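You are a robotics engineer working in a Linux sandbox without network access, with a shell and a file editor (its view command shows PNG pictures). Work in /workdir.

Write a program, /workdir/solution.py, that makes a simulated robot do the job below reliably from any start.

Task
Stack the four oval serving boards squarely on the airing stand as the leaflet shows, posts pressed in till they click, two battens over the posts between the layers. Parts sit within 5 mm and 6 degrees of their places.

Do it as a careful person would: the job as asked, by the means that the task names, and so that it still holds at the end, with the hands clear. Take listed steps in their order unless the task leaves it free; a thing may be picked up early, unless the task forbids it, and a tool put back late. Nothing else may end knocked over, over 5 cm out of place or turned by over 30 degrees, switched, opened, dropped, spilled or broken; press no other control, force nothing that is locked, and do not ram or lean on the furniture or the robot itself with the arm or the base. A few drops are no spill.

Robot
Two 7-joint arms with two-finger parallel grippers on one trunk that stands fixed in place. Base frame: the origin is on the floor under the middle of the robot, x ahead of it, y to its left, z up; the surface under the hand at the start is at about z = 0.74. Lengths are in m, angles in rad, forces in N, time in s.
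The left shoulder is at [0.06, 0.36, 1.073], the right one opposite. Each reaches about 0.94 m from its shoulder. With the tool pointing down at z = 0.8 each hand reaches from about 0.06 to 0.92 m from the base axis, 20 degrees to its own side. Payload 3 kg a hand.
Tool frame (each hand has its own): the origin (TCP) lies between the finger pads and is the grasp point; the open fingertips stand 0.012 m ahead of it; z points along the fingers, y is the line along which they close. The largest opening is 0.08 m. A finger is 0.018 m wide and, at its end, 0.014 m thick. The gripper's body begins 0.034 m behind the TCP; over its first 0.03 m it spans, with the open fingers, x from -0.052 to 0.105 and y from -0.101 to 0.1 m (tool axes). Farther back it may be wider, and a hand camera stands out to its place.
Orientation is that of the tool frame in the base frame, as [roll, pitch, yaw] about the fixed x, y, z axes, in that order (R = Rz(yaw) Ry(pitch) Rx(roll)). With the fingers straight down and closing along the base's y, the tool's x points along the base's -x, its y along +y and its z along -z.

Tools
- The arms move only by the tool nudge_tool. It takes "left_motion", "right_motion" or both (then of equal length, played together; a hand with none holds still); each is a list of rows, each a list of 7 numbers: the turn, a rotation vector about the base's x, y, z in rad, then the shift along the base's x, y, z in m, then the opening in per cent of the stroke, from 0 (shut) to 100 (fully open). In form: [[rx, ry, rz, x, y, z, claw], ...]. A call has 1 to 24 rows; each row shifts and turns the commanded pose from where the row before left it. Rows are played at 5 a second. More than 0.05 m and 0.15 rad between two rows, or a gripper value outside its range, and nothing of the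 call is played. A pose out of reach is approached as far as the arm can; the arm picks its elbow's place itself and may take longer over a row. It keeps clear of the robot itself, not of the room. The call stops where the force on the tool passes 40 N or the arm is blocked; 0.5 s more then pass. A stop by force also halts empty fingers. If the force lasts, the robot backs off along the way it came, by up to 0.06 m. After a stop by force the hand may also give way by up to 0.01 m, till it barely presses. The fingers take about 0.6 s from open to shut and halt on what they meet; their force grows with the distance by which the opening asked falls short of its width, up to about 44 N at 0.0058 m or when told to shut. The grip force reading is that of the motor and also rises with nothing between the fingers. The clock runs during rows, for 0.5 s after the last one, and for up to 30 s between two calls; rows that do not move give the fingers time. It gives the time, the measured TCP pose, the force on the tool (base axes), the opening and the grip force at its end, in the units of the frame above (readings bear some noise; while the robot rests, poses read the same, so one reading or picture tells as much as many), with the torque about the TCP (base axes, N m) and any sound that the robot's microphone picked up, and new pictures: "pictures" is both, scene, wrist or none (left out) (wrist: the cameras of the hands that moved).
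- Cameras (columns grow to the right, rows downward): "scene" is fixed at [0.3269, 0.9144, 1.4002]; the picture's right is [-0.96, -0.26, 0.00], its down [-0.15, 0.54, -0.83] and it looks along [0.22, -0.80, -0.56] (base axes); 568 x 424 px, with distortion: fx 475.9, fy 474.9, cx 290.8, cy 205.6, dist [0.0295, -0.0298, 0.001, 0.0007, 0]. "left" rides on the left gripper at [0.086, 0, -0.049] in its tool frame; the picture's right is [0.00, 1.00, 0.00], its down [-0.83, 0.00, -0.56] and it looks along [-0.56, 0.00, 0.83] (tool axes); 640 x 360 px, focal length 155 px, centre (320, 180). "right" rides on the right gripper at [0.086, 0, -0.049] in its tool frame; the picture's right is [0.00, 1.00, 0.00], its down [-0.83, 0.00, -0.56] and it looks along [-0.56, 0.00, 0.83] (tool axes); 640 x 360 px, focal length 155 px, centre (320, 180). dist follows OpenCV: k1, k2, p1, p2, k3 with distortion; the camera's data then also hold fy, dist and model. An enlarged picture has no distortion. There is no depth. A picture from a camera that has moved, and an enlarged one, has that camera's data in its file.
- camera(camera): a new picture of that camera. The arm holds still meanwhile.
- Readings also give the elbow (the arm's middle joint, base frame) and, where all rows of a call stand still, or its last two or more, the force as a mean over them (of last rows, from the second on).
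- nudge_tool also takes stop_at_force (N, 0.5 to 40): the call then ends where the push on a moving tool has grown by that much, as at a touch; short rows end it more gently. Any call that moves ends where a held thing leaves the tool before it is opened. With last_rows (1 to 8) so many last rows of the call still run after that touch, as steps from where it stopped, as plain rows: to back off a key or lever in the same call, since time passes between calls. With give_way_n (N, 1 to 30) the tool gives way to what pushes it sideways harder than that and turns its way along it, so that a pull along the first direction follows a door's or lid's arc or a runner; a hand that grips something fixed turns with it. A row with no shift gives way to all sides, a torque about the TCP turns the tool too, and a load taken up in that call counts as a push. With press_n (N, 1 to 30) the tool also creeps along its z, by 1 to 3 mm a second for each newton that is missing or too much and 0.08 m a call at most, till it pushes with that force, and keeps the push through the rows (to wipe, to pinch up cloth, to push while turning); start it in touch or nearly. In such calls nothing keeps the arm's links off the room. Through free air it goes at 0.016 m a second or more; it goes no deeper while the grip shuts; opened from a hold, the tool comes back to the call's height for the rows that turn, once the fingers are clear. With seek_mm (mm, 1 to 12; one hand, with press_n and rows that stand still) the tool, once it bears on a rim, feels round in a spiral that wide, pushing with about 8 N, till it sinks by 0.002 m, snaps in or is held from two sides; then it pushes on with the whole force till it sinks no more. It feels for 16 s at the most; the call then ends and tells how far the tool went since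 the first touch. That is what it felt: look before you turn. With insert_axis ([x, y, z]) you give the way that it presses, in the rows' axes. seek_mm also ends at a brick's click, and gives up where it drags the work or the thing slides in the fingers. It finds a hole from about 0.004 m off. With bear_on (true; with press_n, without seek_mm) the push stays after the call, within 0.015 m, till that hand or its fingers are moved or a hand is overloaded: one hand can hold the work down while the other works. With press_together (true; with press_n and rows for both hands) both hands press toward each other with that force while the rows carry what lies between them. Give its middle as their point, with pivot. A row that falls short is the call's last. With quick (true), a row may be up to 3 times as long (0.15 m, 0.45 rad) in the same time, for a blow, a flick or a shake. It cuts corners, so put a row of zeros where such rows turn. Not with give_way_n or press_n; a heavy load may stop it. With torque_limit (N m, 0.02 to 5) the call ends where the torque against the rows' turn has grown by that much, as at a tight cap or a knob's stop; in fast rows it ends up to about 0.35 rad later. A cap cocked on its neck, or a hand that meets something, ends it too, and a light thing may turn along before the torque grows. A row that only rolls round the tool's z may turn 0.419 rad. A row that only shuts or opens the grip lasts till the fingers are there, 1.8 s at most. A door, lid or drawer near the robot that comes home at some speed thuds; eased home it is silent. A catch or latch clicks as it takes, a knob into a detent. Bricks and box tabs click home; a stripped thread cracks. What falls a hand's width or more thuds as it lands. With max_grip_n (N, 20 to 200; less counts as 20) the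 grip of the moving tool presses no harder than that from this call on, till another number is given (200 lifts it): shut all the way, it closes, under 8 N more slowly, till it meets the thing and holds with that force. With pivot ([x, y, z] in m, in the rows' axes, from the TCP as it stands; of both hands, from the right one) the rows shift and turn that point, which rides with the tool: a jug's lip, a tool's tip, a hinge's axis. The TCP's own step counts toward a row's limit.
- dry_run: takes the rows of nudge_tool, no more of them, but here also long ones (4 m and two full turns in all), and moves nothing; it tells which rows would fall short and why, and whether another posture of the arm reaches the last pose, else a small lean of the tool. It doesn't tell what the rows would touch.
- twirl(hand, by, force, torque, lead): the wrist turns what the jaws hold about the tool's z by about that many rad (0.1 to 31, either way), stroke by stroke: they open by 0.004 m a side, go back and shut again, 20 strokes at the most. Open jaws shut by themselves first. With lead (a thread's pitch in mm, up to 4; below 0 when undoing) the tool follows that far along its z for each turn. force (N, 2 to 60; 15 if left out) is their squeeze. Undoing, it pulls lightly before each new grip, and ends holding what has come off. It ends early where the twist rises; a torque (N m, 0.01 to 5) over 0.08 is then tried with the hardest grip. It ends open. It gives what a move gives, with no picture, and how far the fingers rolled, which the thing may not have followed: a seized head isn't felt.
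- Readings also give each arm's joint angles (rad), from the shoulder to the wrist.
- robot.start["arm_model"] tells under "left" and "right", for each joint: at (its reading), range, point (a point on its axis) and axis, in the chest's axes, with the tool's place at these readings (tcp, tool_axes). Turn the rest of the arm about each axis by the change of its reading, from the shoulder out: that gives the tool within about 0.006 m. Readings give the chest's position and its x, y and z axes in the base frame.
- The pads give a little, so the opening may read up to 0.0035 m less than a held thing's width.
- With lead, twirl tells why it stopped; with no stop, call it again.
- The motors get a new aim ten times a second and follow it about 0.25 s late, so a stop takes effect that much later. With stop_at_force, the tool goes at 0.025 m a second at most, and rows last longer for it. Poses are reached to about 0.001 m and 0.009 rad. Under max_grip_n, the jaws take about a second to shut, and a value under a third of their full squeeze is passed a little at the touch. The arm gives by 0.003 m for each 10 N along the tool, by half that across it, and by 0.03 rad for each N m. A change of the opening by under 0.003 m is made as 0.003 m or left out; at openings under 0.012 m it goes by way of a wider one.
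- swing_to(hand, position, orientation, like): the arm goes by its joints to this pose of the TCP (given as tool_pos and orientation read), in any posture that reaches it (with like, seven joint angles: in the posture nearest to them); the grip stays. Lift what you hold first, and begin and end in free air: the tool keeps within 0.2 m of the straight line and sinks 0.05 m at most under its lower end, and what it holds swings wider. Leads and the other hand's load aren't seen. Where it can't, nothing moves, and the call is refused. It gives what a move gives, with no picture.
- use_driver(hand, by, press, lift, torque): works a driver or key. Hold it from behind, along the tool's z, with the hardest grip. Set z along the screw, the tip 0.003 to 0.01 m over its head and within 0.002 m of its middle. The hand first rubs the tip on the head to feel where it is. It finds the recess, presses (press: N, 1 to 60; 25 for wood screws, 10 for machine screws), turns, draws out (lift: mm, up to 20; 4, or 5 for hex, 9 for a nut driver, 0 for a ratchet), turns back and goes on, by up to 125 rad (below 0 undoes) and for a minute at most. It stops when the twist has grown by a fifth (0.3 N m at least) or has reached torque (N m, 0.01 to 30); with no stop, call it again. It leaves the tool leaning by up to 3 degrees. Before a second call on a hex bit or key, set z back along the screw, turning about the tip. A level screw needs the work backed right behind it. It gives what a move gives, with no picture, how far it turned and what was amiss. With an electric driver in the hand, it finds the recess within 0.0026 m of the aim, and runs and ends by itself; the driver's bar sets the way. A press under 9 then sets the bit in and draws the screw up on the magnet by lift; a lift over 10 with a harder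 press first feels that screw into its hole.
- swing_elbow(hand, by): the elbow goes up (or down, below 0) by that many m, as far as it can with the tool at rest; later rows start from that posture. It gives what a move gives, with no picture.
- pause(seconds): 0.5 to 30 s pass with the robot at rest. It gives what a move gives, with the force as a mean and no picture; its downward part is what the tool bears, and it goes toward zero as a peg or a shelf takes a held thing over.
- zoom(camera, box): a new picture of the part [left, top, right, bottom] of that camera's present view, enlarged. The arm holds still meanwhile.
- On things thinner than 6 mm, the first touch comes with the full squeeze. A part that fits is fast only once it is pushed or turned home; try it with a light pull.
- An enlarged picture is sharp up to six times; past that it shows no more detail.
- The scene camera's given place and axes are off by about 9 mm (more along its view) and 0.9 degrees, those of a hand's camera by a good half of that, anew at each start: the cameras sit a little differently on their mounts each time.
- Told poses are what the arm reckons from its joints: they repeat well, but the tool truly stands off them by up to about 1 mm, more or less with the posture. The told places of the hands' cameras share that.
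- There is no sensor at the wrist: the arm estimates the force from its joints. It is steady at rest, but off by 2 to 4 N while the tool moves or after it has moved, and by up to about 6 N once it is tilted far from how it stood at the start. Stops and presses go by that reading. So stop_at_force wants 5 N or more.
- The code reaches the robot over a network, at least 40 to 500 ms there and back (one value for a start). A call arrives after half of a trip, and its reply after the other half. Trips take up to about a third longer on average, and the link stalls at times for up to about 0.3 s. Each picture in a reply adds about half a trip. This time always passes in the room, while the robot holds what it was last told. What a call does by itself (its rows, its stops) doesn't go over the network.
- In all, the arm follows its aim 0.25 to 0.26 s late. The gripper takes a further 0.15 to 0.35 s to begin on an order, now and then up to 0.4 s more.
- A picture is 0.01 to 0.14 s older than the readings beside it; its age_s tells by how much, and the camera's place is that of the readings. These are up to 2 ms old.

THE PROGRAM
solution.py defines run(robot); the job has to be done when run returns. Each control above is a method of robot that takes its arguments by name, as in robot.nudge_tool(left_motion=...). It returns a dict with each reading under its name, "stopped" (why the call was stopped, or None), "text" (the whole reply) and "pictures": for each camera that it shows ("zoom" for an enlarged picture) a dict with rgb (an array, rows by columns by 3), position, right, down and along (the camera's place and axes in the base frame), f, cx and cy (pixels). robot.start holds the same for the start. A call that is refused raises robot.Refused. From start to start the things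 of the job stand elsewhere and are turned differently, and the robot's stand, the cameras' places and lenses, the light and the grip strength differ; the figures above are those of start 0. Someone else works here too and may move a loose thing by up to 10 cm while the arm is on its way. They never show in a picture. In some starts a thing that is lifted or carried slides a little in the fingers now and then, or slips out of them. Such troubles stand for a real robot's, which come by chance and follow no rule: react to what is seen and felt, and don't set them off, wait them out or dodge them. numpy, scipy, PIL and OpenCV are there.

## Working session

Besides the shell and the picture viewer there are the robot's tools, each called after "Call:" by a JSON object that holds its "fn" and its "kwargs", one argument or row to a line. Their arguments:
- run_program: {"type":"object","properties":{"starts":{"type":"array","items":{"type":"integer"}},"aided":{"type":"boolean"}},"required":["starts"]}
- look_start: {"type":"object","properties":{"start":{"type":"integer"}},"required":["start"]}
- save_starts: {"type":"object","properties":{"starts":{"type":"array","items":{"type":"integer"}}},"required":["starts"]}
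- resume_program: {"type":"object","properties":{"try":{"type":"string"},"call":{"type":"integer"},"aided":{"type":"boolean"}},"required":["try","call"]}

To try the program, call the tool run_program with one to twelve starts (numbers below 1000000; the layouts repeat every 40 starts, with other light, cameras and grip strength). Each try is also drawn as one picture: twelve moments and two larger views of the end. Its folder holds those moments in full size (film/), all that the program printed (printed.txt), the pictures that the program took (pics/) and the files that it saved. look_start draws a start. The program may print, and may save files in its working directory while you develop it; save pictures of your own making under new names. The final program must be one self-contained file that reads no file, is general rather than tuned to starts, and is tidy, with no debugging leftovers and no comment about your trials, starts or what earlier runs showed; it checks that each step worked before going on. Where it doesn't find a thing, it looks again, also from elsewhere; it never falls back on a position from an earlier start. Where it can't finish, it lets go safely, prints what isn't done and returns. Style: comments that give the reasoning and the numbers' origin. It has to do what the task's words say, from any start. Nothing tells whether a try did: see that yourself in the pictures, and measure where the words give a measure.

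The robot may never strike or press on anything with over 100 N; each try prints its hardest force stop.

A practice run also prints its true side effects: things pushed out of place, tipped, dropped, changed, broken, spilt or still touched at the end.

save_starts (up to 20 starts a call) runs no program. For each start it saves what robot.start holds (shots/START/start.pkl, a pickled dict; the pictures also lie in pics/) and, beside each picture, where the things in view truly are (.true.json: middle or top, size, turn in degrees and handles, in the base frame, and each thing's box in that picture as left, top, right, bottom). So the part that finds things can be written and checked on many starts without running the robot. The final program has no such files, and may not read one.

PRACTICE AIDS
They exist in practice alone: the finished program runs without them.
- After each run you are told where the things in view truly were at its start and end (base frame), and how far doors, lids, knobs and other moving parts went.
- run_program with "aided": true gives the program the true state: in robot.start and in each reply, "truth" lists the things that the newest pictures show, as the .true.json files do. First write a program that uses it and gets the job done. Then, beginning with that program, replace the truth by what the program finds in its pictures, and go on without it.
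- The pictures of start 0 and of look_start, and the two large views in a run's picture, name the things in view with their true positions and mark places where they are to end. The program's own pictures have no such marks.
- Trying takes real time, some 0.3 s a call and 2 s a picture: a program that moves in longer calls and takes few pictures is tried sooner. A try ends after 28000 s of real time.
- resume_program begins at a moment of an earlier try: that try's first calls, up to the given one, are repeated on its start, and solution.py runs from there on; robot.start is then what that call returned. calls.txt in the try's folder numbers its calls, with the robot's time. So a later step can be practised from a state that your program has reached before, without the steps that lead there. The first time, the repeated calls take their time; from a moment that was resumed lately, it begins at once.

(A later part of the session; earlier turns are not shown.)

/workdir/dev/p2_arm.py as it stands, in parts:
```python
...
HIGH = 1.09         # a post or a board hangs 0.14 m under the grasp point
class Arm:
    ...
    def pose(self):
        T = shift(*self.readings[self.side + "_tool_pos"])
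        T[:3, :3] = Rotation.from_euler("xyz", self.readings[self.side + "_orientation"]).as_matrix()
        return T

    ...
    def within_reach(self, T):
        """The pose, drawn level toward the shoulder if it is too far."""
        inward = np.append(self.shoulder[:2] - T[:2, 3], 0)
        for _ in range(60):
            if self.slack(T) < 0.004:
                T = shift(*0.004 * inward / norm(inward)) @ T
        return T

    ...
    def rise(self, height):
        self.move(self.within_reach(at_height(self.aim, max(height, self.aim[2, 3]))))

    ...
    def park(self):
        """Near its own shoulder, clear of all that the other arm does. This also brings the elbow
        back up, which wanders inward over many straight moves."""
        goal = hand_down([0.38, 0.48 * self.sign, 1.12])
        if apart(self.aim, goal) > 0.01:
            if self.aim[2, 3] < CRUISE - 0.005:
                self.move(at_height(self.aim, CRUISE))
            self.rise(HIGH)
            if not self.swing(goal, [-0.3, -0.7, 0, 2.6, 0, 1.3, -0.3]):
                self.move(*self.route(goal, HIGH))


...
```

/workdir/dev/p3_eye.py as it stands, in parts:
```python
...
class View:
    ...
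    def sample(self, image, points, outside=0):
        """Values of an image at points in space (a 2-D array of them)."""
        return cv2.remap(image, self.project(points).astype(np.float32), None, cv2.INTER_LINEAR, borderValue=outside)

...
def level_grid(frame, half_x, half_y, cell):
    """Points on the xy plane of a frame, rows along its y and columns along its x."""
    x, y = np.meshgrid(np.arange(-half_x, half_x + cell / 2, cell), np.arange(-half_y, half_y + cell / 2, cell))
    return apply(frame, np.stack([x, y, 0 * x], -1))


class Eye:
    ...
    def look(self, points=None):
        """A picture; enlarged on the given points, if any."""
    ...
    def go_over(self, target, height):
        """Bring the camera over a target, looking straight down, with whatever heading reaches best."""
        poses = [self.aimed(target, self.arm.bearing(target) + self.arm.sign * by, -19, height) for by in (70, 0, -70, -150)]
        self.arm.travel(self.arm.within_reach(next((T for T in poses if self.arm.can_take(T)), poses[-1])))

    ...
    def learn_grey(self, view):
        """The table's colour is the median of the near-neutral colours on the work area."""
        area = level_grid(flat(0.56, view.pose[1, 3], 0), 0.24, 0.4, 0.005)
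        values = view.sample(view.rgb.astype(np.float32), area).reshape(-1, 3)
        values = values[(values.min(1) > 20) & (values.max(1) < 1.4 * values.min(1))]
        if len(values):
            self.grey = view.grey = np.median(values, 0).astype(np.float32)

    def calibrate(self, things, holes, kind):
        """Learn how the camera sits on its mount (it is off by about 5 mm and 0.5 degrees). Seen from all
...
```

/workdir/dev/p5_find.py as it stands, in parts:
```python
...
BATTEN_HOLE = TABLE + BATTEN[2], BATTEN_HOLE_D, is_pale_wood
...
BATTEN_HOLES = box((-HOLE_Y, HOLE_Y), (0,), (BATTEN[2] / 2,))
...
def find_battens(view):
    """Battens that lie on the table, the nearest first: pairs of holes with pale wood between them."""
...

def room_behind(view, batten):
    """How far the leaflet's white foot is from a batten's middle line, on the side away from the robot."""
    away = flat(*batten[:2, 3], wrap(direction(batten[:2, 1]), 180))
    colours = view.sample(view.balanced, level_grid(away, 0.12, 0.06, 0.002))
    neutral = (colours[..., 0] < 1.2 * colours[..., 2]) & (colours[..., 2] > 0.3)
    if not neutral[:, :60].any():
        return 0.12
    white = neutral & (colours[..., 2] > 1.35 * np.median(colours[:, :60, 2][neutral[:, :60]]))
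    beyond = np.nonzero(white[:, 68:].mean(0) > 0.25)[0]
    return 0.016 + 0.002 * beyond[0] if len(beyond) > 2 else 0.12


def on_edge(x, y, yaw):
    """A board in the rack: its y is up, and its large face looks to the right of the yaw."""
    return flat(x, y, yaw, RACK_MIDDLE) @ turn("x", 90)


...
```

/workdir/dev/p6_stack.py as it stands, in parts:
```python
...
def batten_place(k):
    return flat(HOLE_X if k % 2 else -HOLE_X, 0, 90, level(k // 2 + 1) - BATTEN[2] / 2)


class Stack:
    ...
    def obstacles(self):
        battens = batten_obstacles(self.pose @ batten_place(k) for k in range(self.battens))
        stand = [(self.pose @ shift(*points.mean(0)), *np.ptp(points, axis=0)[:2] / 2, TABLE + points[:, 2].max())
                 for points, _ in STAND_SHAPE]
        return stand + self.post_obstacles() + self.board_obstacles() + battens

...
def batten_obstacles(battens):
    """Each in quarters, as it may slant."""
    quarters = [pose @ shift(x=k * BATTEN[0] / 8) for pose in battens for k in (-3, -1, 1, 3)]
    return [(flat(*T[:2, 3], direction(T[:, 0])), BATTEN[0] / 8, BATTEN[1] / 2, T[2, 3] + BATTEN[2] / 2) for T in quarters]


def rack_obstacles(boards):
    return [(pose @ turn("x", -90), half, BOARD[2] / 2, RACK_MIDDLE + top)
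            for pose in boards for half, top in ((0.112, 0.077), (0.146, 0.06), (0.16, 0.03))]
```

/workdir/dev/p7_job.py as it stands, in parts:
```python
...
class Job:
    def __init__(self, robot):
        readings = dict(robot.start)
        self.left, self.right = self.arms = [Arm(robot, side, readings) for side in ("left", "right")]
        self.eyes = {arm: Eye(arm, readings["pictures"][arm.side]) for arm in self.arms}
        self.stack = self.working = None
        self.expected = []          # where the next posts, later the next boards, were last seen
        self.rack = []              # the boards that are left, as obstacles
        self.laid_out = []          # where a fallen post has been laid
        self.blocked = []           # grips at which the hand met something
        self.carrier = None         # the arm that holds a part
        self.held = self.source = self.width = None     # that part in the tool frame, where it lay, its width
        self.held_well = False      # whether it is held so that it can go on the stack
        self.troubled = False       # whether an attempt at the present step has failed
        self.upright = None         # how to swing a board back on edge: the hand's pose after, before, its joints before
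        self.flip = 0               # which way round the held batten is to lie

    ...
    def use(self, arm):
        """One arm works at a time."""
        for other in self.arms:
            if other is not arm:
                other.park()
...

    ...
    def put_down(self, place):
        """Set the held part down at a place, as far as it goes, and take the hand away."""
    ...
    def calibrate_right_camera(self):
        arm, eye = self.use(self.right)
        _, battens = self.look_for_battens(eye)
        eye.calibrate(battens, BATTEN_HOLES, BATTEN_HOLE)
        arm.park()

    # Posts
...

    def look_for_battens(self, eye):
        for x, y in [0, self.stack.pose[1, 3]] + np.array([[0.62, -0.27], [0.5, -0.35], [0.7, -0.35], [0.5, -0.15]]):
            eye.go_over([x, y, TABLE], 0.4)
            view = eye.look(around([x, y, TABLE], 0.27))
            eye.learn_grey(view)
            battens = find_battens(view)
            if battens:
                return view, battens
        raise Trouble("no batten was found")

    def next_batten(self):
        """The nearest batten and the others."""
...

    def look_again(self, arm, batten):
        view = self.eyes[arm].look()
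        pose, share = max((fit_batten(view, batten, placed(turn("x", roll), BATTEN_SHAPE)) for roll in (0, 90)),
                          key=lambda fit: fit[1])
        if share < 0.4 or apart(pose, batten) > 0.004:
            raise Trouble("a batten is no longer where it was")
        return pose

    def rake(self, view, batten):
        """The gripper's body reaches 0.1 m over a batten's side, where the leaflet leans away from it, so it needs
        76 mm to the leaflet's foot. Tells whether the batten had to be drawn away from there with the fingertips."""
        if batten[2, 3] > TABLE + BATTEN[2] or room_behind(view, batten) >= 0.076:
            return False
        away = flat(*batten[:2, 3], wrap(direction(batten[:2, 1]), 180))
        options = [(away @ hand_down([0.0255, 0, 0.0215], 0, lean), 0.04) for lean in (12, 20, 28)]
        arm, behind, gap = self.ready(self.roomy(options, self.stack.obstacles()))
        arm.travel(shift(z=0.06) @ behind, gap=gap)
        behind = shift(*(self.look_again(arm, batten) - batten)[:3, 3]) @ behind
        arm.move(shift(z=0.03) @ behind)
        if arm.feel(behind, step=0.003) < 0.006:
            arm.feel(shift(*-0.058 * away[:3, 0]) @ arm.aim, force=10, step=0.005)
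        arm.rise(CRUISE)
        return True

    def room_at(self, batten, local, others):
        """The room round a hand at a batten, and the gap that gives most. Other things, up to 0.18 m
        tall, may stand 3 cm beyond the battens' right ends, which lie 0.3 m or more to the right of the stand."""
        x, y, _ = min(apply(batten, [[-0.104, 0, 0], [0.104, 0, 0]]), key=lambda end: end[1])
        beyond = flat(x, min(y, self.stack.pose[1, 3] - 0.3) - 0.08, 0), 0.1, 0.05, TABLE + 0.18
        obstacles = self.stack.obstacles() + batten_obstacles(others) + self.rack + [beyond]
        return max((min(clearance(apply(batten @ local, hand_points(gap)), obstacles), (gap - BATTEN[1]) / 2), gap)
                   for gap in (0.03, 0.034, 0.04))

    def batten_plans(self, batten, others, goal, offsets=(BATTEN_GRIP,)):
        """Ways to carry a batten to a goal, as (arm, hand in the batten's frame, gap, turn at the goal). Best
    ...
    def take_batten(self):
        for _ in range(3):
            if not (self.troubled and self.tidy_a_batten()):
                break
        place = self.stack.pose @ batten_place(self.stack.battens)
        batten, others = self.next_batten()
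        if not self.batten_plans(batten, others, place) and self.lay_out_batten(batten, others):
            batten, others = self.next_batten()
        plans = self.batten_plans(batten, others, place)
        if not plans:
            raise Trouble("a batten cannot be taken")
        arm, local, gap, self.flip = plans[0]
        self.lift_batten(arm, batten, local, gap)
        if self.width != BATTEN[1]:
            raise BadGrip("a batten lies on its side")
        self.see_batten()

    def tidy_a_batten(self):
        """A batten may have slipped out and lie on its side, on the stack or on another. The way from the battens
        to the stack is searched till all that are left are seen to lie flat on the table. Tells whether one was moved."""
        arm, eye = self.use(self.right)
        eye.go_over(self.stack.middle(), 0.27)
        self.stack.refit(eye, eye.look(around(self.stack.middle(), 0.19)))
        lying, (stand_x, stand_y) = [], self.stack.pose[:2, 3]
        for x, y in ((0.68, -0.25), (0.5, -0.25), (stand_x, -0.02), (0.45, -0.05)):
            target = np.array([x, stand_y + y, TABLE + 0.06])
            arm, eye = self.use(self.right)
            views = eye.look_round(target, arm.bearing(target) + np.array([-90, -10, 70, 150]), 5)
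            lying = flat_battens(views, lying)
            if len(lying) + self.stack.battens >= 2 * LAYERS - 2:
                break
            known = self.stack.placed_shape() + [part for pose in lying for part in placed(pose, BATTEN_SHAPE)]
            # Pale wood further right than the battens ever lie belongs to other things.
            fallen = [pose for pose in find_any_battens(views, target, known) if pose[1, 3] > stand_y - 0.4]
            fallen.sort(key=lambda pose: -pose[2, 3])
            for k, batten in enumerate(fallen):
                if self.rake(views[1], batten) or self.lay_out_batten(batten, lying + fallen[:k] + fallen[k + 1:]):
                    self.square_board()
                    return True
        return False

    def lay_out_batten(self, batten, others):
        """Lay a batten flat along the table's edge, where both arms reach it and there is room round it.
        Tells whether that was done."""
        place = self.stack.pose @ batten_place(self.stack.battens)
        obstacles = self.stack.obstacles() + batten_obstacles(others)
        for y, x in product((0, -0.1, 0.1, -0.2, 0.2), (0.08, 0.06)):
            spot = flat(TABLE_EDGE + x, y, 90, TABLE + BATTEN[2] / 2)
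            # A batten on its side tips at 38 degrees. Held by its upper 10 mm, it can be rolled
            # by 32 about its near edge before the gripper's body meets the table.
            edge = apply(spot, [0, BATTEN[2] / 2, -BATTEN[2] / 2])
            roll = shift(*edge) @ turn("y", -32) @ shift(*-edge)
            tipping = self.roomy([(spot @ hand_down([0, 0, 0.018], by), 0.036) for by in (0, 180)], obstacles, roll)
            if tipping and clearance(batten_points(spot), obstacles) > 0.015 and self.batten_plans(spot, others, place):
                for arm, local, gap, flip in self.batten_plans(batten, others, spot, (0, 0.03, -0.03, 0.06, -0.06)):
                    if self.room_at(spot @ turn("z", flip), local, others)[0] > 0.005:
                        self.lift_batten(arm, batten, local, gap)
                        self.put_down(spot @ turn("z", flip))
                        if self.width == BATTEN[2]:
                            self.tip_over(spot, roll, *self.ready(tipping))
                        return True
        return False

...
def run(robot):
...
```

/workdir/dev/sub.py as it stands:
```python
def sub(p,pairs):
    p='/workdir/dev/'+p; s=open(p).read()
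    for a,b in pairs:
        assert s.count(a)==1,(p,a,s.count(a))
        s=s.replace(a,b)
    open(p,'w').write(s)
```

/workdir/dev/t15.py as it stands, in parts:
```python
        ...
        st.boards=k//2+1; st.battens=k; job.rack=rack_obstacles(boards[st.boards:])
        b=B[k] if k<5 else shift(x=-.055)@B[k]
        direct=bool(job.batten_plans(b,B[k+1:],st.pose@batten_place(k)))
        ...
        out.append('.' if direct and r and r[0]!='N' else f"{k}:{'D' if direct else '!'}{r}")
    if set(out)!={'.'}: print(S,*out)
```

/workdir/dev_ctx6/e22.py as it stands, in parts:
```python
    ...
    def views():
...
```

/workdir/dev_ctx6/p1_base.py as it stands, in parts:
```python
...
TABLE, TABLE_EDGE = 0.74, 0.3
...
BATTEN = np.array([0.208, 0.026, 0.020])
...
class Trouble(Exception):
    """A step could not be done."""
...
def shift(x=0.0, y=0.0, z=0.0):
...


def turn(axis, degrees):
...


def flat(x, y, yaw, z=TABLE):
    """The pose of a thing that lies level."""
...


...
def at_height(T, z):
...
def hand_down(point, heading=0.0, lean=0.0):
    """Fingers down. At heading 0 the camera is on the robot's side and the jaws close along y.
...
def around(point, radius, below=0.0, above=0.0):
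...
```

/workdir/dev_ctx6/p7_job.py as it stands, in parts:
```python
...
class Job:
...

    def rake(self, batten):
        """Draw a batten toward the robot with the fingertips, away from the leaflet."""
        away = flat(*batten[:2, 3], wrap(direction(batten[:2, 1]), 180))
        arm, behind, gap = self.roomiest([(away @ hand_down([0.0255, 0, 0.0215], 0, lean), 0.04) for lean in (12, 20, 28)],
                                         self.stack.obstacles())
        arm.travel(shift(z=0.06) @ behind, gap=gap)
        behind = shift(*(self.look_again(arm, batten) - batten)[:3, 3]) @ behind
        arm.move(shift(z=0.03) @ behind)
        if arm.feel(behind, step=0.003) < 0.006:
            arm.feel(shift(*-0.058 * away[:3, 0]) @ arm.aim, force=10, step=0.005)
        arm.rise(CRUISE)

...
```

```bash
cd /workdir && python3 - <<'E'
exec(open('/workdir/dev/sub.py').read())
s=open('/workdir/dev/p5_find.py').read()
a=s.index('def room_behind'); b=s.index('def on_edge')
s=s[:a]+'''def leaflet_behind(view, batten):
    """The x of the leaflet's white foot, if that shows within 0.12 m behind a batten; else None."""
    grid = level_grid(flat(*batten[:2, 3], 0), 0.12, 0.06, 0.002)
    colours = view.sample(view.balanced, grid)
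    neutral = (colours[..., 0] < 1.2 * colours[..., 2]) & (colours[..., 2] > 0.3)
    if not neutral[:, :60].any():
        return None
    white = neutral & (colours[..., 2] > 1.35 * np.median(colours[:, :60, 2][neutral[:, :60]]))
    beyond = grid[0, 68:, 0][white[:, 68:].mean(0) > 0.25]
    return beyond[0] if len(beyond) > 2 else None


'''+s[b:]
open('/workdir/dev/p5_find.py','w').write(s)
sub('p6_stack.py',[('''def rack_obstacles(boards):''','''def leaflet_obstacles(foot):
    """It leans back by 30 degrees; in steps, as high as the gripper's body comes near it."""
    return [(flat(foot + z * np.tan(np.radians(30)) + 0.2, 0, 0), 0.2, 1, TABLE + z + 0.004) for z in np.arange(0, 0.12, 0.008)]


def rack_obstacles(boards):''')])
sub('p2_arm.py',[('''        goal = hand_down([0.38, 0.48 * self.sign, 1.12])''','''        goal = hand_down([0.38, 0.54 * self.sign, 1.12])'''),
('''            self.rise(HIGH)
            if not self.swing''','''            self.run([self.within_reach(at_height(self.aim, max(HIGH, self.aim[2, 3])))], 0.04)     # as far as it gets
            if not self.swing''')])
s=open('/workdir/dev/p7_job.py').read()
a=s.index('    def look_for_battens'); b=s.index('    def look_again')
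s=s[:a]+'''    def look_for_battens(self):
        """Those that lie flat, the nearest first. They are sought where one has been laid out, then to the stand's right."""
        eye = self.use(self.right)[1]
        places = [0, self.stack.pose[1, 3]] + np.array([[0.62, -0.27], [0.5, -0.35], [0.7, -0.35], [0.5, -0.15], [0.42, 0.05]])
        for x, y in [spot[:2, 3] for spot in self.laid_out[-1:]] + list(places):
            eye.go_over([x, y, TABLE], 0.4)
            view = eye.look(around([x, y, TABLE], 0.27))
            eye.learn_grey(view)
            battens = find_battens(view)
            if battens and not (self.laid_out and battens[0][0, 3] > TABLE_EDGE + 0.13):
                foot = leaflet_behind(view, battens[-1])
                self.leaflet += [foot] if foot else []
                return battens
            self.laid_out = []
        raise Trouble("no batten was found")

'''+s[b:]
a=s.index('    def rake('); b=s.index('        away = flat(*batten')
s=s[:a]+'''    def rake(self, batten):
        """The gripper's body reaches 0.1 m over a batten's side, so one that lies along the leaflet's
        foot is drawn away from it with the fingertips. Tells whether that was the case."""
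        along = abs(batten[1, 0]) > 0.9 and batten[2, 3] < TABLE + BATTEN[2]
        if not (along and self.leaflet and np.median(self.leaflet) - batten[0, 3] < 0.085):
            return False
'''+s[b:]
open('/workdir/dev/p7_job.py','w').write(s)
sub('p7_job.py',[('''        self.laid_out = []          # where a fallen post has been laid
''','''        self.leaflet = []           # the x of its foot, as seen in each picture of the battens
        self.laid_out = []          # where posts, later battens, have been laid to be taken anew
'''),
('''        arm, eye = self.use(self.right)
        _, battens = self.look_for_battens(eye)
        eye.calibrate(battens, BATTEN_HOLES, BATTEN_HOLE)
        arm.park()
''','''        self.laid_out = []
        self.eyes[self.right].calibrate(self.look_for_battens(), BATTEN_HOLES, BATTEN_HOLE)
        self.leaflet = []
        self.right.park()
'''),
('''+ self.rack + [beyond]
''','''+ self.rack + [beyond]
        obstacles += leaflet_obstacles(np.median(self.leaflet)) if self.leaflet else []
'''),
('''        batten, others = self.next_batten()
        if not self.batten_plans(batten, others, place) and self.lay_out_batten(batten, others):
            batten, others = self.next_batten()
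        plans = self.batten_plans(batten, others, place)
        if not plans:
            raise Trouble("a batten cannot be taken")
''','''        for _ in range(3):
            batten, *others = self.look_for_battens()
            plans = self.batten_plans(batten, others, place)
            if plans or not (self.rake(batten) or self.lay_out_batten(batten, others)):
                break
        if not plans:
            raise Trouble("a batten cannot be taken")
'''),
('''if self.rake(views[1], batten) or self.lay_out_batten(batten, lying + fallen[:k] + fallen[k + 1:]):''',
 '''if self.lay_out_batten(batten, lying + fallen[:k] + fallen[k + 1:]) or self.rake(batten):'''),
('''        obstacles = self.stack.obstacles() + batten_obstacles(others)
        for y, x in product((0, -0.1, 0.1, -0.2, 0.2), (0.08, 0.06)):''','''        obstacles = self.stack.obstacles() + batten_obstacles(others + self.laid_out)
        for y, x in product((0, -0.1, 0.1, -0.23, 0.23), (0.08, 0.06)):'''),
('''                        self.put_down(spot @ turn("z", flip))
                        if self.width''','''                        self.laid_out.append(spot)
                        self.put_down(spot @ turn("z", flip))
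                        if self.width'''),
])
E
python3 - <<'E'
s=open('/workdir/dev/t15.py').read()
s=s.replace("b=B[k] if k<5 else shift(x=-.055)@B[k]","job.leaflet=[B[5][0,3]+.038]; job.laid_out=[]; b=B[k]\n        raked=not job.batten_plans(b,B[k+1:],st.pose@batten_place(k)) and job.leaflet[0]-b[0,3]<.085\n        if raked: b=shift(x=-.055)@b; out.append('R')")
s=s.replace("if set(out)!={'.'}:","if out!=['.']*5+['R','.']:")
open('/workdir/dev/t15.py','w').write(s)
E
time python3 dev/t15.py all
```

```text
2 . . 2:!l[0.38, 0.0] . . R .
8 . . . . 4:!r[0.38, 0.0] R .
11 . . 2:!r[0.38, 0.0] . . R .
14 . . 2:!l[0.38, 0.0] . . R .
24 . . . . 4:!r[0.38, 0.0] R .
28 . . . . . R 5:!r[0.38, 0.0]
31 . . 2:!l[0.38, 0.0] . . R .
32 . . . . 4:!r[0.38, 0.0] R .
33 . . 2:!l[0.38, 0.0] . 4:!r[0.38, 0.0] R 5:!r[0.38, 0.0]
35 . . . . R . R 5:!r[0.38, 0.0]
real	2m39.558s
user	2m37.239s
sys	0m0.182s
```

```bash
cd /workdir && ls && ls dev && wc -l dev/p[0-9]_*.py && cat dev/mk.sh
```

```text
__pycache__
dev
dev_ctx3
dev_ctx4
dev_ctx5
dev_ctx6
pics
runs
shots
solution.py
start0
chain.py
dbg.py
e1.py
e2.py
e20.py
e21.py
e22.py
e23.py
e24.py
e25.py
e3.py
e4.py
e5.py
e6.py
e7.py
geo.py
lg.sh
lib0.py
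mk.sh
mont.py
off.py
old
p1_base.py
p2_arm.py
p3_eye.py
p4_fit.py
p5_find.py
p6_stack.py
p7_job.py
plancheck.py
sf.py
sub.py
t10.py
t11.py
t12.py
t13.py
t14.py
t15.py
t6.py
t7.py
t8.py
t9.py
x0.py
  129 dev/p1_base.py
  211 dev/p2_arm.py
  152 dev/p3_eye.py
  164 dev/p4_fit.py
  302 dev/p5_find.py
   94 dev/p6_stack.py
  683 dev/p7_job.py
 1735 total
#!/bin/sh
# experiment build: library + debug hooks + one experiment
cd /workdir; cat dev/p[0-9]_*.py dev/dbg.py "$@" > solution.py; python3 -m py_compile solution.py
```

```bash
cd /workdir && cp -r dev dev_ctx7 && cat dev/p1_base.py dev/p2_arm.py dev/p3_eye.py
```

```text
"""Stack four serving boards on the airing stand: four posts, then boards with two battens between.

The left hand presses the posts in and lays the boards; either hand threads the battens. Things are
found in the hand cameras' pictures by fitting their known shapes, and looked at again just before
they are touched, since they may have been moved or may have slid in the fingers.
"""
from functools import cached_property, partial
from itertools import combinations, count, permutations, product

import cv2
import numpy as np
from numpy.lib.stride_tricks import sliding_window_view
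from scipy.optimize import least_squares
from scipy.spatial.transform import Rotation

# ----------------------------------------------------------------------------
# Sizes of the kit in metres, measured in calibrated close-up pictures.
# Stand frame: origin on the table under its middle, x along the boards, y along the rails.
# ----------------------------------------------------------------------------
TABLE, TABLE_EDGE = 0.74, 0.3
RAIL_TOP = 0.042
HOLE_X, HOLE_Y = 0.085, 0.0865
CORNERS = np.array([[-1, -1], [1, -1], [-1, 1], [1, 1]]) * [HOLE_X, HOLE_Y]
SOCKET_D, BATTEN_HOLE_D = 0.0108, 0.0158
POST_R, POST_LEN, PEG_LEN = 0.007, 0.159, 0.015
POST_TOP = TABLE + RAIL_TOP - PEG_LEN + POST_LEN        # the top of a post that has clicked home
BATTEN = np.array([0.208, 0.026, 0.020])
BOARD = np.array([0.320, 0.154, 0.018])
RACK_MIDDLE = TABLE + 0.092                             # the middle of a board on edge in the rack
RACK_PITCH = 0.058
LAYERS = 4
FALLEN = 40                                             # degrees; a post cannot lean further in the holder
UP = np.array([0.0, 0.0, 1.0])


def level(layer):
    """Height above the table of the underside of a layer's board (the lowest is layer 0)."""
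    return RAIL_TOP + layer * (BOARD[2] + BATTEN[2])


class Trouble(Exception):
    """A step could not be done."""


class BadGrip(Trouble):
    """The part no longer lies in the fingers as it was taken; it has to be put back and taken anew."""


# ----------------------------------------------------------------------------
# Poses: 4 x 4 matrices. Angles given to these helpers are in degrees.
# ----------------------------------------------------------------------------
inv = np.linalg.inv
norm = np.linalg.norm


def shift(x=0.0, y=0.0, z=0.0):
    T = np.eye(4)
    T[:3, 3] = x, y, z
    return T


def turn(axis, degrees):
    T = np.eye(4)
    T[:3, :3] = Rotation.from_euler(axis, degrees, degrees=True).as_matrix()
    return T


def flat(x, y, yaw, z=TABLE):
    """The pose of a thing that lies level."""
    return shift(x, y, z) @ turn("z", yaw)


def twist(v):
    """A pose from three shifts and a rotation vector."""
    T = shift(*v[:3])
    T[:3, :3] = Rotation.from_rotvec(v[3:6]).as_matrix()
    return T


def apply(T, points):
    return np.asarray(points, float) @ T[:3, :3].T + T[:3, 3]


def direction(v):
    return np.degrees(np.arctan2(v[1], v[0]))


def tilt(T):
    return np.degrees(np.arccos(np.clip(T[2, 2], -1, 1)))


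def wrap(angle, period=360.0):
    return (angle + period / 2) % period - period / 2


def between(A, B):
    """Rotation vector and shift, in base axes, that lead from pose A to pose B."""
    return Rotation.from_matrix(B[:3, :3] @ A[:3, :3].T).as_rotvec(), B[:3, 3] - A[:3, 3]


def apart(A, B):
    return norm(B[:3, 3] - A[:3, 3])


def at_height(T, z):
    return shift(z=z - T[2, 3]) @ T


def swivel(T, degrees):
    """The pose, turned about the vertical through its origin."""
    return shift(*T[:3, 3]) @ turn("z", degrees) @ shift(*-T[:3, 3]) @ T


def hand_down(point, heading=0.0, lean=0.0):
    """Fingers down. At heading 0 the camera is on the robot's side and the jaws close along y.
    A positive lean (about the closing line) lowers the camera and points the fingers away from it."""
    return shift(*point) @ turn("z", heading) @ np.diag([-1.0, 1, -1, 1]) @ turn("y", -lean)


def heading_of(T):
    return direction(T[:2, 1]) - 90


def box(x, y, z):
    return np.array([[a, b, c] for a in x for b in y for c in z], float)


def around(point, radius, below=0.0, above=0.0):
    return np.asarray(point) + box((-radius, radius), (-radius, radius), (-below, above))


# ----------------------------------------------------------------------------
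# The arms
# ----------------------------------------------------------------------------
STROKE = 0.08
CRUISE = 0.99       # an empty hand, or one with a batten, passes 4 cm over the posts
HIGH = 1.09         # a post or a board hangs 0.14 m under the grasp point


class Arm:
    """One arm with its gripper. Rows are relative to the commanded pose, so that is tracked as aim."""

    def __init__(self, robot, side, readings):
        self.robot, self.side, self.readings = robot, side, readings
        self.sign = 1 if side == "left" else -1
        self.shoulder = np.array([0.06, 0.36 * self.sign, 1.073])
        self.aim = self.pose
        self.gap = min(self.opening, STROKE)
        self.heard = ""

    @property
    def pose(self):
        T = shift(*self.readings[self.side + "_tool_pos"])
        T[:3, :3] = Rotation.from_euler("xyz", self.readings[self.side + "_orientation"]).as_matrix()
        return T

    @property
    def opening(self):
        return self.readings[self.side + "_opening"]

    @property
    def joints(self):
        return list(self.readings[self.side + "_joint angles"])

    def holds(self, width):
        """The pads give, so the opening may read up to 3.5 mm under a held thing's width."""
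        return width - 0.004 < self.opening < width + 0.003

    # What the arm can reach

    def bearing(self, point):
        return direction(np.asarray(point)[:2] - self.shoulder[:2])

    def slack(self, T):
        """How far the arm is from being stretched. From the arm's model: the last joint lies 0.21 m
        behind the grasp point and 0.088 m beside the wrist, which gets 0.719 m from the shoulder."""
        way = T[:3, 3] - 0.21 * T[:3, 2] - self.shoulder
        along = way @ T[:3, 2]
        return 0.719 - np.hypot(along, norm(way - along * T[:3, 2]) - 0.088)

    def outside(self, T, gap):
        """Points on the outside of the hand and on the underside of the wrist, a ball of about 75 mm radius."""
        behind = T[:3, 3] - 0.21 * T[:3, 2]
        inward = np.cross(T[:3, 2], np.cross(self.shoulder - behind, T[:3, 2]))
        wrist = np.vstack([ring(0.075 * np.sin(angle), -0.075 * np.cos(angle)) for angle in (0.3, 0.8, 1.3)])
        return np.vstack([apply(T, hand_points(gap)), wrist + behind + 0.088 * inward / norm(inward)])

    def roll(self, T):
        """About the last joint's angle for a hand that points down; it runs from -209 to 119 degrees."""
        return wrap(self.sign * (heading_of(T) - self.bearing(T[:3, 3])) + 45) - 45

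    def can_take(self, *poses):
        """Neither stretched nor folded up, which the arm is with its wrist 0.2 m from the shoulder."""
        return all(0.004 < self.slack(T) < 0.47 and -196 < self.roll(T) < 108 for T in poses)

    def within_reach(self, T):
        """The pose, drawn level toward the shoulder if it is too far."""
        inward = np.append(self.shoulder[:2] - T[:2, 3], 0)
        for _ in range(60):
            if self.slack(T) < 0.004:
                T = shift(*0.004 * inward / norm(inward)) @ T
        return T

    # Moving

    def play(self, rows, **options):
        try:
            reply = self.robot.nudge_tool(**{self.side + "_motion": rows}, **options)
        except self.robot.Refused:
            raise Trouble(f"the {self.side} arm refuses a move") from None
        self.readings.update(reply)
        self.heard += " ".join(line for line in reply["text"].splitlines() if line.startswith("heard"))
        return reply

    def rows(self, goals, step, gaps=None):
        """Rows along straight lines through the goals; a row turns 3 rad for each metre it may go."""
        rows, last, gap = [], self.aim, self.gap
        for k, goal in enumerate(goals):
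            spin, way = between(last, goal)
            parts = int(max(1, np.ceil(max(norm(way), norm(spin) / 3) / step)))
            new_gap = gap if gaps is None else gaps[k]
            for width in np.linspace(gap, new_gap, parts + 1)[1:]:
                rows.append([float(v) for v in (*spin / parts, *way / parts, np.clip(100 * width / STROKE, 0, 100))])
            last, gap = goal, new_gap
        return rows

    def run(self, goals, step, gaps=None, **options):
        """Go through the goals; tells whether the arm got to the end."""
        rows = self.rows(goals, step, gaps)
        for first in range(0, len(rows), 24):
            part = rows[first:first + 24]
            reply = self.play(part, **options)
            self.gap = part[-1][6] * STROKE / 100
            if reply["stopped"] or "out of reach" in reply["text"]:
                self.aim = self.pose
                return False
        self.aim = goals[-1]
        return True

    def move(self, *goals, step=0.04, gaps=None):
        """A move through free air, where the force reads under 10 N even with a board in the hand. The
        arm settles within 3 mm of its aim; more means that a stop has reset the aim, and is made up."""
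        for _ in range(3):
            if not self.run(goals, step, gaps) or norm(self.readings[self.side + "_ft_force"]) > 14:
                raise Trouble(f"the {self.side} arm was stopped on its way")
            spin, way = between(self.pose, self.aim)
            if norm(way) < 0.0035 and norm(spin) < 0.02:
                return
            goals, gaps, self.aim = goals[-1:], None, self.pose

    def feel(self, goal, force=7, step=0.002):
        """Move slowly till something is in the way; returns the distance left. The force reading
        wanders by 2 to 4 N in motion, so a stop counts only when a fresh start gains nothing."""
        left = apart(self.pose, goal)
        while not self.run([goal], step, stop_at_force=force):
            before, left = left, apart(self.pose, goal)
            if left < 0.002 or before - left < 0.002:
                return left
        return 0.0

    def trim(self, local, target):
        """Bring a point of the tool frame over a target. The joints move in steps of about 1 mm at
        the tool, so the corrections are damped and half a millimetre has to do."""
        for gain in (1.0, 0.7, 0.5, 0.4):
            miss = target - apply(self.pose, local)
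            if norm(miss[:2]) < 0.0005 and abs(miss[2]) < 0.0012:
                return
            self.move(shift(*gain * miss) @ self.aim)

    def grip(self, gap):
        self.gap = gap
        self.play([[0.0] * 6 + [100 * gap / STROKE]] * 2)

    def route(self, goal, height):
        """Waypoints up to a height and across to over the goal, the hand turning the way its joint allows."""
        first, last = (self.within_reach(at_height(T, max(height, T[2, 3]))) for T in (self.aim, goal))
        by = self.sign * (self.roll(last) - self.roll(first)) + self.bearing(last[:3, 3]) - self.bearing(first[:3, 3])
        rest = Rotation.from_matrix((inv(swivel(first, by)) @ last)[:3, :3]).as_rotvec()
        way = last[:3, 3] - first[:3, 3]
        parts = np.linspace(0, 1, 2 + int(abs(by) / 30))      # the wrist strays 2 mm at most between them
        return [self.within_reach(shift(*t * way) @ swivel(first, t * by) @ twist([0, 0, 0, *t * rest])) for t in parts]

    def travel(self, goal, height=CRUISE, gap=None, step=0.045):
        if abs(self.joints[2]) > 1.5:       # the shoulder's joints wind up against each other over many moves
            self.park()
        way = self.route(goal, height) + [goal]
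        self.move(*way, step=step, gaps=None if gap is None else [self.gap] + [gap] * (len(way) - 1))

    def rise(self, height):
        self.move(self.within_reach(at_height(self.aim, max(height, self.aim[2, 3]))))

    def swing(self, goal, posture):
        """Go by the joints, to the posture nearest the given one; tells whether the arm found a way."""
        try:
            reply = self.robot.swing_to(hand=self.side, position=goal[:3, 3].tolist(), like=posture,
                                        orientation=Rotation.from_matrix(goal[:3, :3]).as_euler("xyz").tolist())
        except self.robot.Refused:
            return False
        self.readings.update(reply)
        self.aim = self.pose if reply["stopped"] else goal
        if reply["stopped"]:
            raise Trouble(f"the {self.side} arm was stopped in a swing")
        return True

    def park(self):
        """Near its own shoulder, clear of all that the other arm does. This also brings the elbow
        back up, which wanders inward over many straight moves."""
        goal = hand_down([0.38, 0.54 * self.sign, 1.12])
        if apart(self.aim, goal) > 0.01:
            if self.aim[2, 3] < CRUISE - 0.005:
                self.move(at_height(self.aim, CRUISE))
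            self.run([self.within_reach(at_height(self.aim, max(HIGH, self.aim[2, 3])))], 0.04)     # as far as it gets
            if not self.swing(goal, [-0.3, -0.7, 0, 2.6, 0, 1.3, -0.3]):
                self.move(*self.route(goal, HIGH))


def hand_points(gap):
    """Points on the outside of the hand, in the tool frame, as far as it comes near things."""
    fingers = [box((-0.009, 0, 0.009), s * (gap / 2 + np.array(y)), z) for s in (-1, 1)
               for y, z in (((0, 0.014), (0.012, -0.011)), ((0.026,), (-0.025,)))]
    body = box((-0.03, 0, 0.029), np.linspace(-0.1, 0.1, 21), (-0.034, -0.06, -0.09))
    lump = box((-0.04, -0.052), (-0.0175, 0, 0.0175), (-0.046, -0.086))
    stalk = [box((x,), (-0.008, 0, 0.008), (z,)) for x, z in np.linspace((0.03, -0.09), (0.094, -0.048), 17)]
    camera = [box((x,), (-0.016, 0, 0.016), (z,)) for x, z in ((0.094, -0.048), (0.103, -0.06), (0.112, -0.073))]
    wrist = [ring(r, z) for r, z in ((0.045, -0.107), (0.048, -0.15), (0.065, -0.2), (0.065, -0.26))]
    return np.vstack([*fingers, body, lump, *stalk, *camera, *wrist])


def ring(radius, z):
    angles = np.linspace(0, 2 * np.pi, 24, endpoint=False)
    return np.column_stack([radius * np.cos(angles), radius * np.sin(angles), np.full(24, z)])


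def clearance(points, obstacles):
    """The least distance from points to obstacles: (level pose, half length, half width, top)."""
    least = 1.0
    for pose, half_x, half_y, top in obstacles:
        beyond = np.column_stack([np.abs(apply(inv(pose), points)[:, :2]) - [half_x, half_y], points[:, 2] - top])
        least = min(least, (norm(np.maximum(beyond, 0), axis=1) + np.minimum(beyond.max(1), 0)).min())
    return least


# ----------------------------------------------------------------------------
# The hand cameras
# ----------------------------------------------------------------------------
def camera_pose(picture):
    T = shift(*picture["position"])
    T[:3, :3] = Rotation.from_matrix(np.column_stack([picture[k] for k in ("right", "down", "along")])).as_matrix()
    return T


class View:
    """A picture with its pinhole camera; pixel k has its middle at coordinate k."""

    def __init__(self, picture, eye):
        self.rgb = np.asarray(picture["rgb"])
        self.f, self.size = picture["f"], np.array(self.rgb.shape[1::-1])
        self.centre = np.array([picture["cx"], picture["cy"]]) - 0.5
        self.told = camera_pose(picture)
        self.pose = self.told @ twist(eye.mount_error)
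        self.tool = self.told @ inv(eye.mount)
        self.fingers = placed(self.tool, finger_shape(eye.arm.opening))
        self.grey = eye.grey

    def project(self, points):
        local = (np.asarray(points, float) - self.pose[:3, 3]) @ self.pose[:3, :3]
        return self.centre + self.f * local[..., :2] / np.maximum(local[..., 2:], 1e-3)

    def depth(self, points):
        return (points - self.pose[:3, 3]) @ self.pose[:3, 2]

    def shows(self, points):
        pixels = self.project(points)
        return np.all((pixels > 5) & (pixels < self.size - 6), axis=-1)

    def sample(self, image, points, outside=0):
        """Values of an image at points in space (a 2-D array of them)."""
        return cv2.remap(image, self.project(points).astype(np.float32), None, cv2.INTER_LINEAR, borderValue=outside)

    @cached_property
    def balanced(self):
        """The picture in units of the table's grey, which takes out brightness and colour cast."""
        return cv2.GaussianBlur(self.rgb.astype(np.float32), (0, 0), 0.7) / self.grey

    @cached_property
    def tones(self):
        """For each colour of the kit an image that is higher on it than on what lies round it."""
        r, g, b = cv2.split(self.balanced)
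        redder = np.maximum(0.68 * r - g, 0)        # than pale wood, as the boards are
        pale = r + 0.5 * g - 1.5 * b - 4 * redder
        return {"pale": pale, "blue": 2.5 * (b - r), "dark": 0.6 * r - g - 0.6 * b,
                "peg": np.maximum(pale, 0)}         # blind to the edge between a black socket and its blue rail


def level_grid(frame, half_x, half_y, cell):
    """Points on the xy plane of a frame, rows along its y and columns along its x."""
    x, y = np.meshgrid(np.arange(-half_x, half_x + cell / 2, cell), np.arange(-half_y, half_y + cell / 2, cell))
    return apply(frame, np.stack([x, y, 0 * x], -1))


class Eye:
    """The camera of one hand, with what has been learnt about its mount and its colours."""

    def __init__(self, arm, picture):
        self.arm = arm
        self.mount = inv(arm.pose) @ camera_pose(picture)
        self.mount_error = np.zeros(6)
        self.grey = np.ones(3, np.float32)
        self.f, self.centre = picture["f"], np.array([picture["cx"], picture["cy"]])
        self.size = np.array(np.shape(picture["rgb"])[1::-1])

    def look(self, points=None):
        """A picture; enlarged on the given points, if any."""
        robot, side = self.arm.robot, self.arm.side
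        if points is not None:
            local = apply(inv(self.arm.pose @ self.mount @ twist(self.mount_error)), np.reshape(points, (-1, 3)))
            pixels = np.clip(self.centre + self.f * local[:, :2] / np.maximum(local[:, 2:], 0.01), 0, self.size)
            low, high = pixels.min(0), pixels.max(0)
            part = max(((high - low) / self.size).max(), 1 / 6)      # six times is the sharpest
            if part < 0.9:
                corner = np.clip((low + high - part * self.size) / 2, 0, (1 - part) * self.size)
                area = [float(v) for v in (*corner, *(corner + part * self.size - 1e-6))]
                return View(robot.zoom(camera=side, box=area)["pictures"]["zoom"], self)
        return View(robot.camera(camera=side)["pictures"][side], self)

    def aimed(self, target, heading, lean, distance):
        """The hand's pose that has the target 15 degrees above the picture's middle, clear of the
        fingers. The camera looks 34 degrees off the fingers, so a lean of -19 looks straight down."""
        T = hand_down([0, 0, 0], heading, lean)
        camera = T @ self.mount @ turn("x", 15)
        return shift(*(target - camera[:3, 3] - distance * camera[:3, 2])) @ T

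    def go_over(self, target, height):
        """Bring the camera over a target, looking straight down, with whatever heading reaches best."""
        poses = [self.aimed(target, self.arm.bearing(target) + self.arm.sign * by, -19, height) for by in (70, 0, -70, -150)]
        self.arm.travel(self.arm.within_reach(next((T for T in poses if self.arm.can_take(T)), poses[-1])))

    def look_round(self, target, headings, lean):
        """Pictures of all within 0.17 m of a target, from several sides."""
        views = []
        for heading in headings:
            self.arm.travel(self.arm.within_reach(self.aimed(target, heading, lean, 0.34)))
            views.append(self.look(around(target, 0.17, 0.07, 0.1)))
        return views

    def learn_grey(self, view):
        """The table's colour is the median of the near-neutral colours on the work area."""
        area = level_grid(flat(0.56, view.pose[1, 3], 0), 0.24, 0.4, 0.005)
        values = view.sample(view.rgb.astype(np.float32), area).reshape(-1, 3)
        values = values[(values.min(1) > 20) & (values.max(1) < 1.4 * values.min(1))]
        if len(values):
            self.grey = view.grey = np.median(values, 0).astype(np.float32)

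    def calibrate(self, things, holes, kind):
        """Learn how the camera sits on its mount (it is off by about 5 mm and 0.5 degrees). Seen from all
        sides, the holes of some things have to come out at the same places and as far apart as they are."""
        target = np.mean([apply(pose, holes) for pose in things[:4]], (0, 1))
        sightings = []
        for by, lean in ((80, 0), (80, 30), (0, 30), (0, 5), (-80, 0), (-80, 30)):
            pose = self.aimed(target, self.arm.bearing(target) + self.arm.sign * by, lean, 0.28 + lean / 500)
            if self.arm.can_take(pose):
                self.arm.travel(pose)
                view = self.look(around(target, 0.11))
                seen = np.reshape(round_holes(view, *kind), (-1, 3))
                sightings.append((view.told, apply(inv(view.pose), seen)))
        error, agreeing = fit_mount(sightings, things, holes, self.mount_error)
        if agreeing < 14:
            raise Trouble(f"the {self.arm.side} camera sees too few holes to be calibrated on")
        self.mount_error = error


def fit_mount(sightings, things, holes, start):
    """The mount error that fits the sightings (told camera pose, rays to holes), and how many rays agree
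    with it. The things' places are fitted too, and the arm's error of about 0.7 mm in each view."""
    height = apply(things[0], holes)[0, 2]
    spread = np.r_[[0.006] * 3, [0.007] * 3, [0.02, 0.02, 0.1] * len(things), [0.0007] * 3 * len(sightings)]

    def misses(p):
        moves, slips = np.split(p[6:].reshape(-1, 3), [len(things)])
        model = np.vstack([apply(pose @ twist([x, y, 0, 0, 0, yaw]), holes) for pose, (x, y, yaw) in zip(things, moves)])
        seen = [np.zeros((0, 3))]
        for (told, rays), slip in zip(sightings, slips):
            camera = shift(*slip) @ told @ twist(p[:6])
            way = rays @ camera[:3, :3].T
            seen.append(camera[:3, 3] + way * (height - camera[2, 3]) / way[:, 2:])
        return (np.vstack(seen)[:, None] - model)[..., :2]

    p = np.r_[start, np.zeros(len(spread) - 6)]
    for near, tolerance in ((0.022, 0.001), (0.004, 0.0003)):
        pairs = norm(misses(p), axis=2) < near
        p = least_squares(lambda q: np.r_[misses(q)[pairs].ravel() / tolerance, q / spread], p, loss="soft_l1", x_scale=1e-3).x
    return p[:6], np.sum(norm(misses(p), axis=2) < 0.0007)
```

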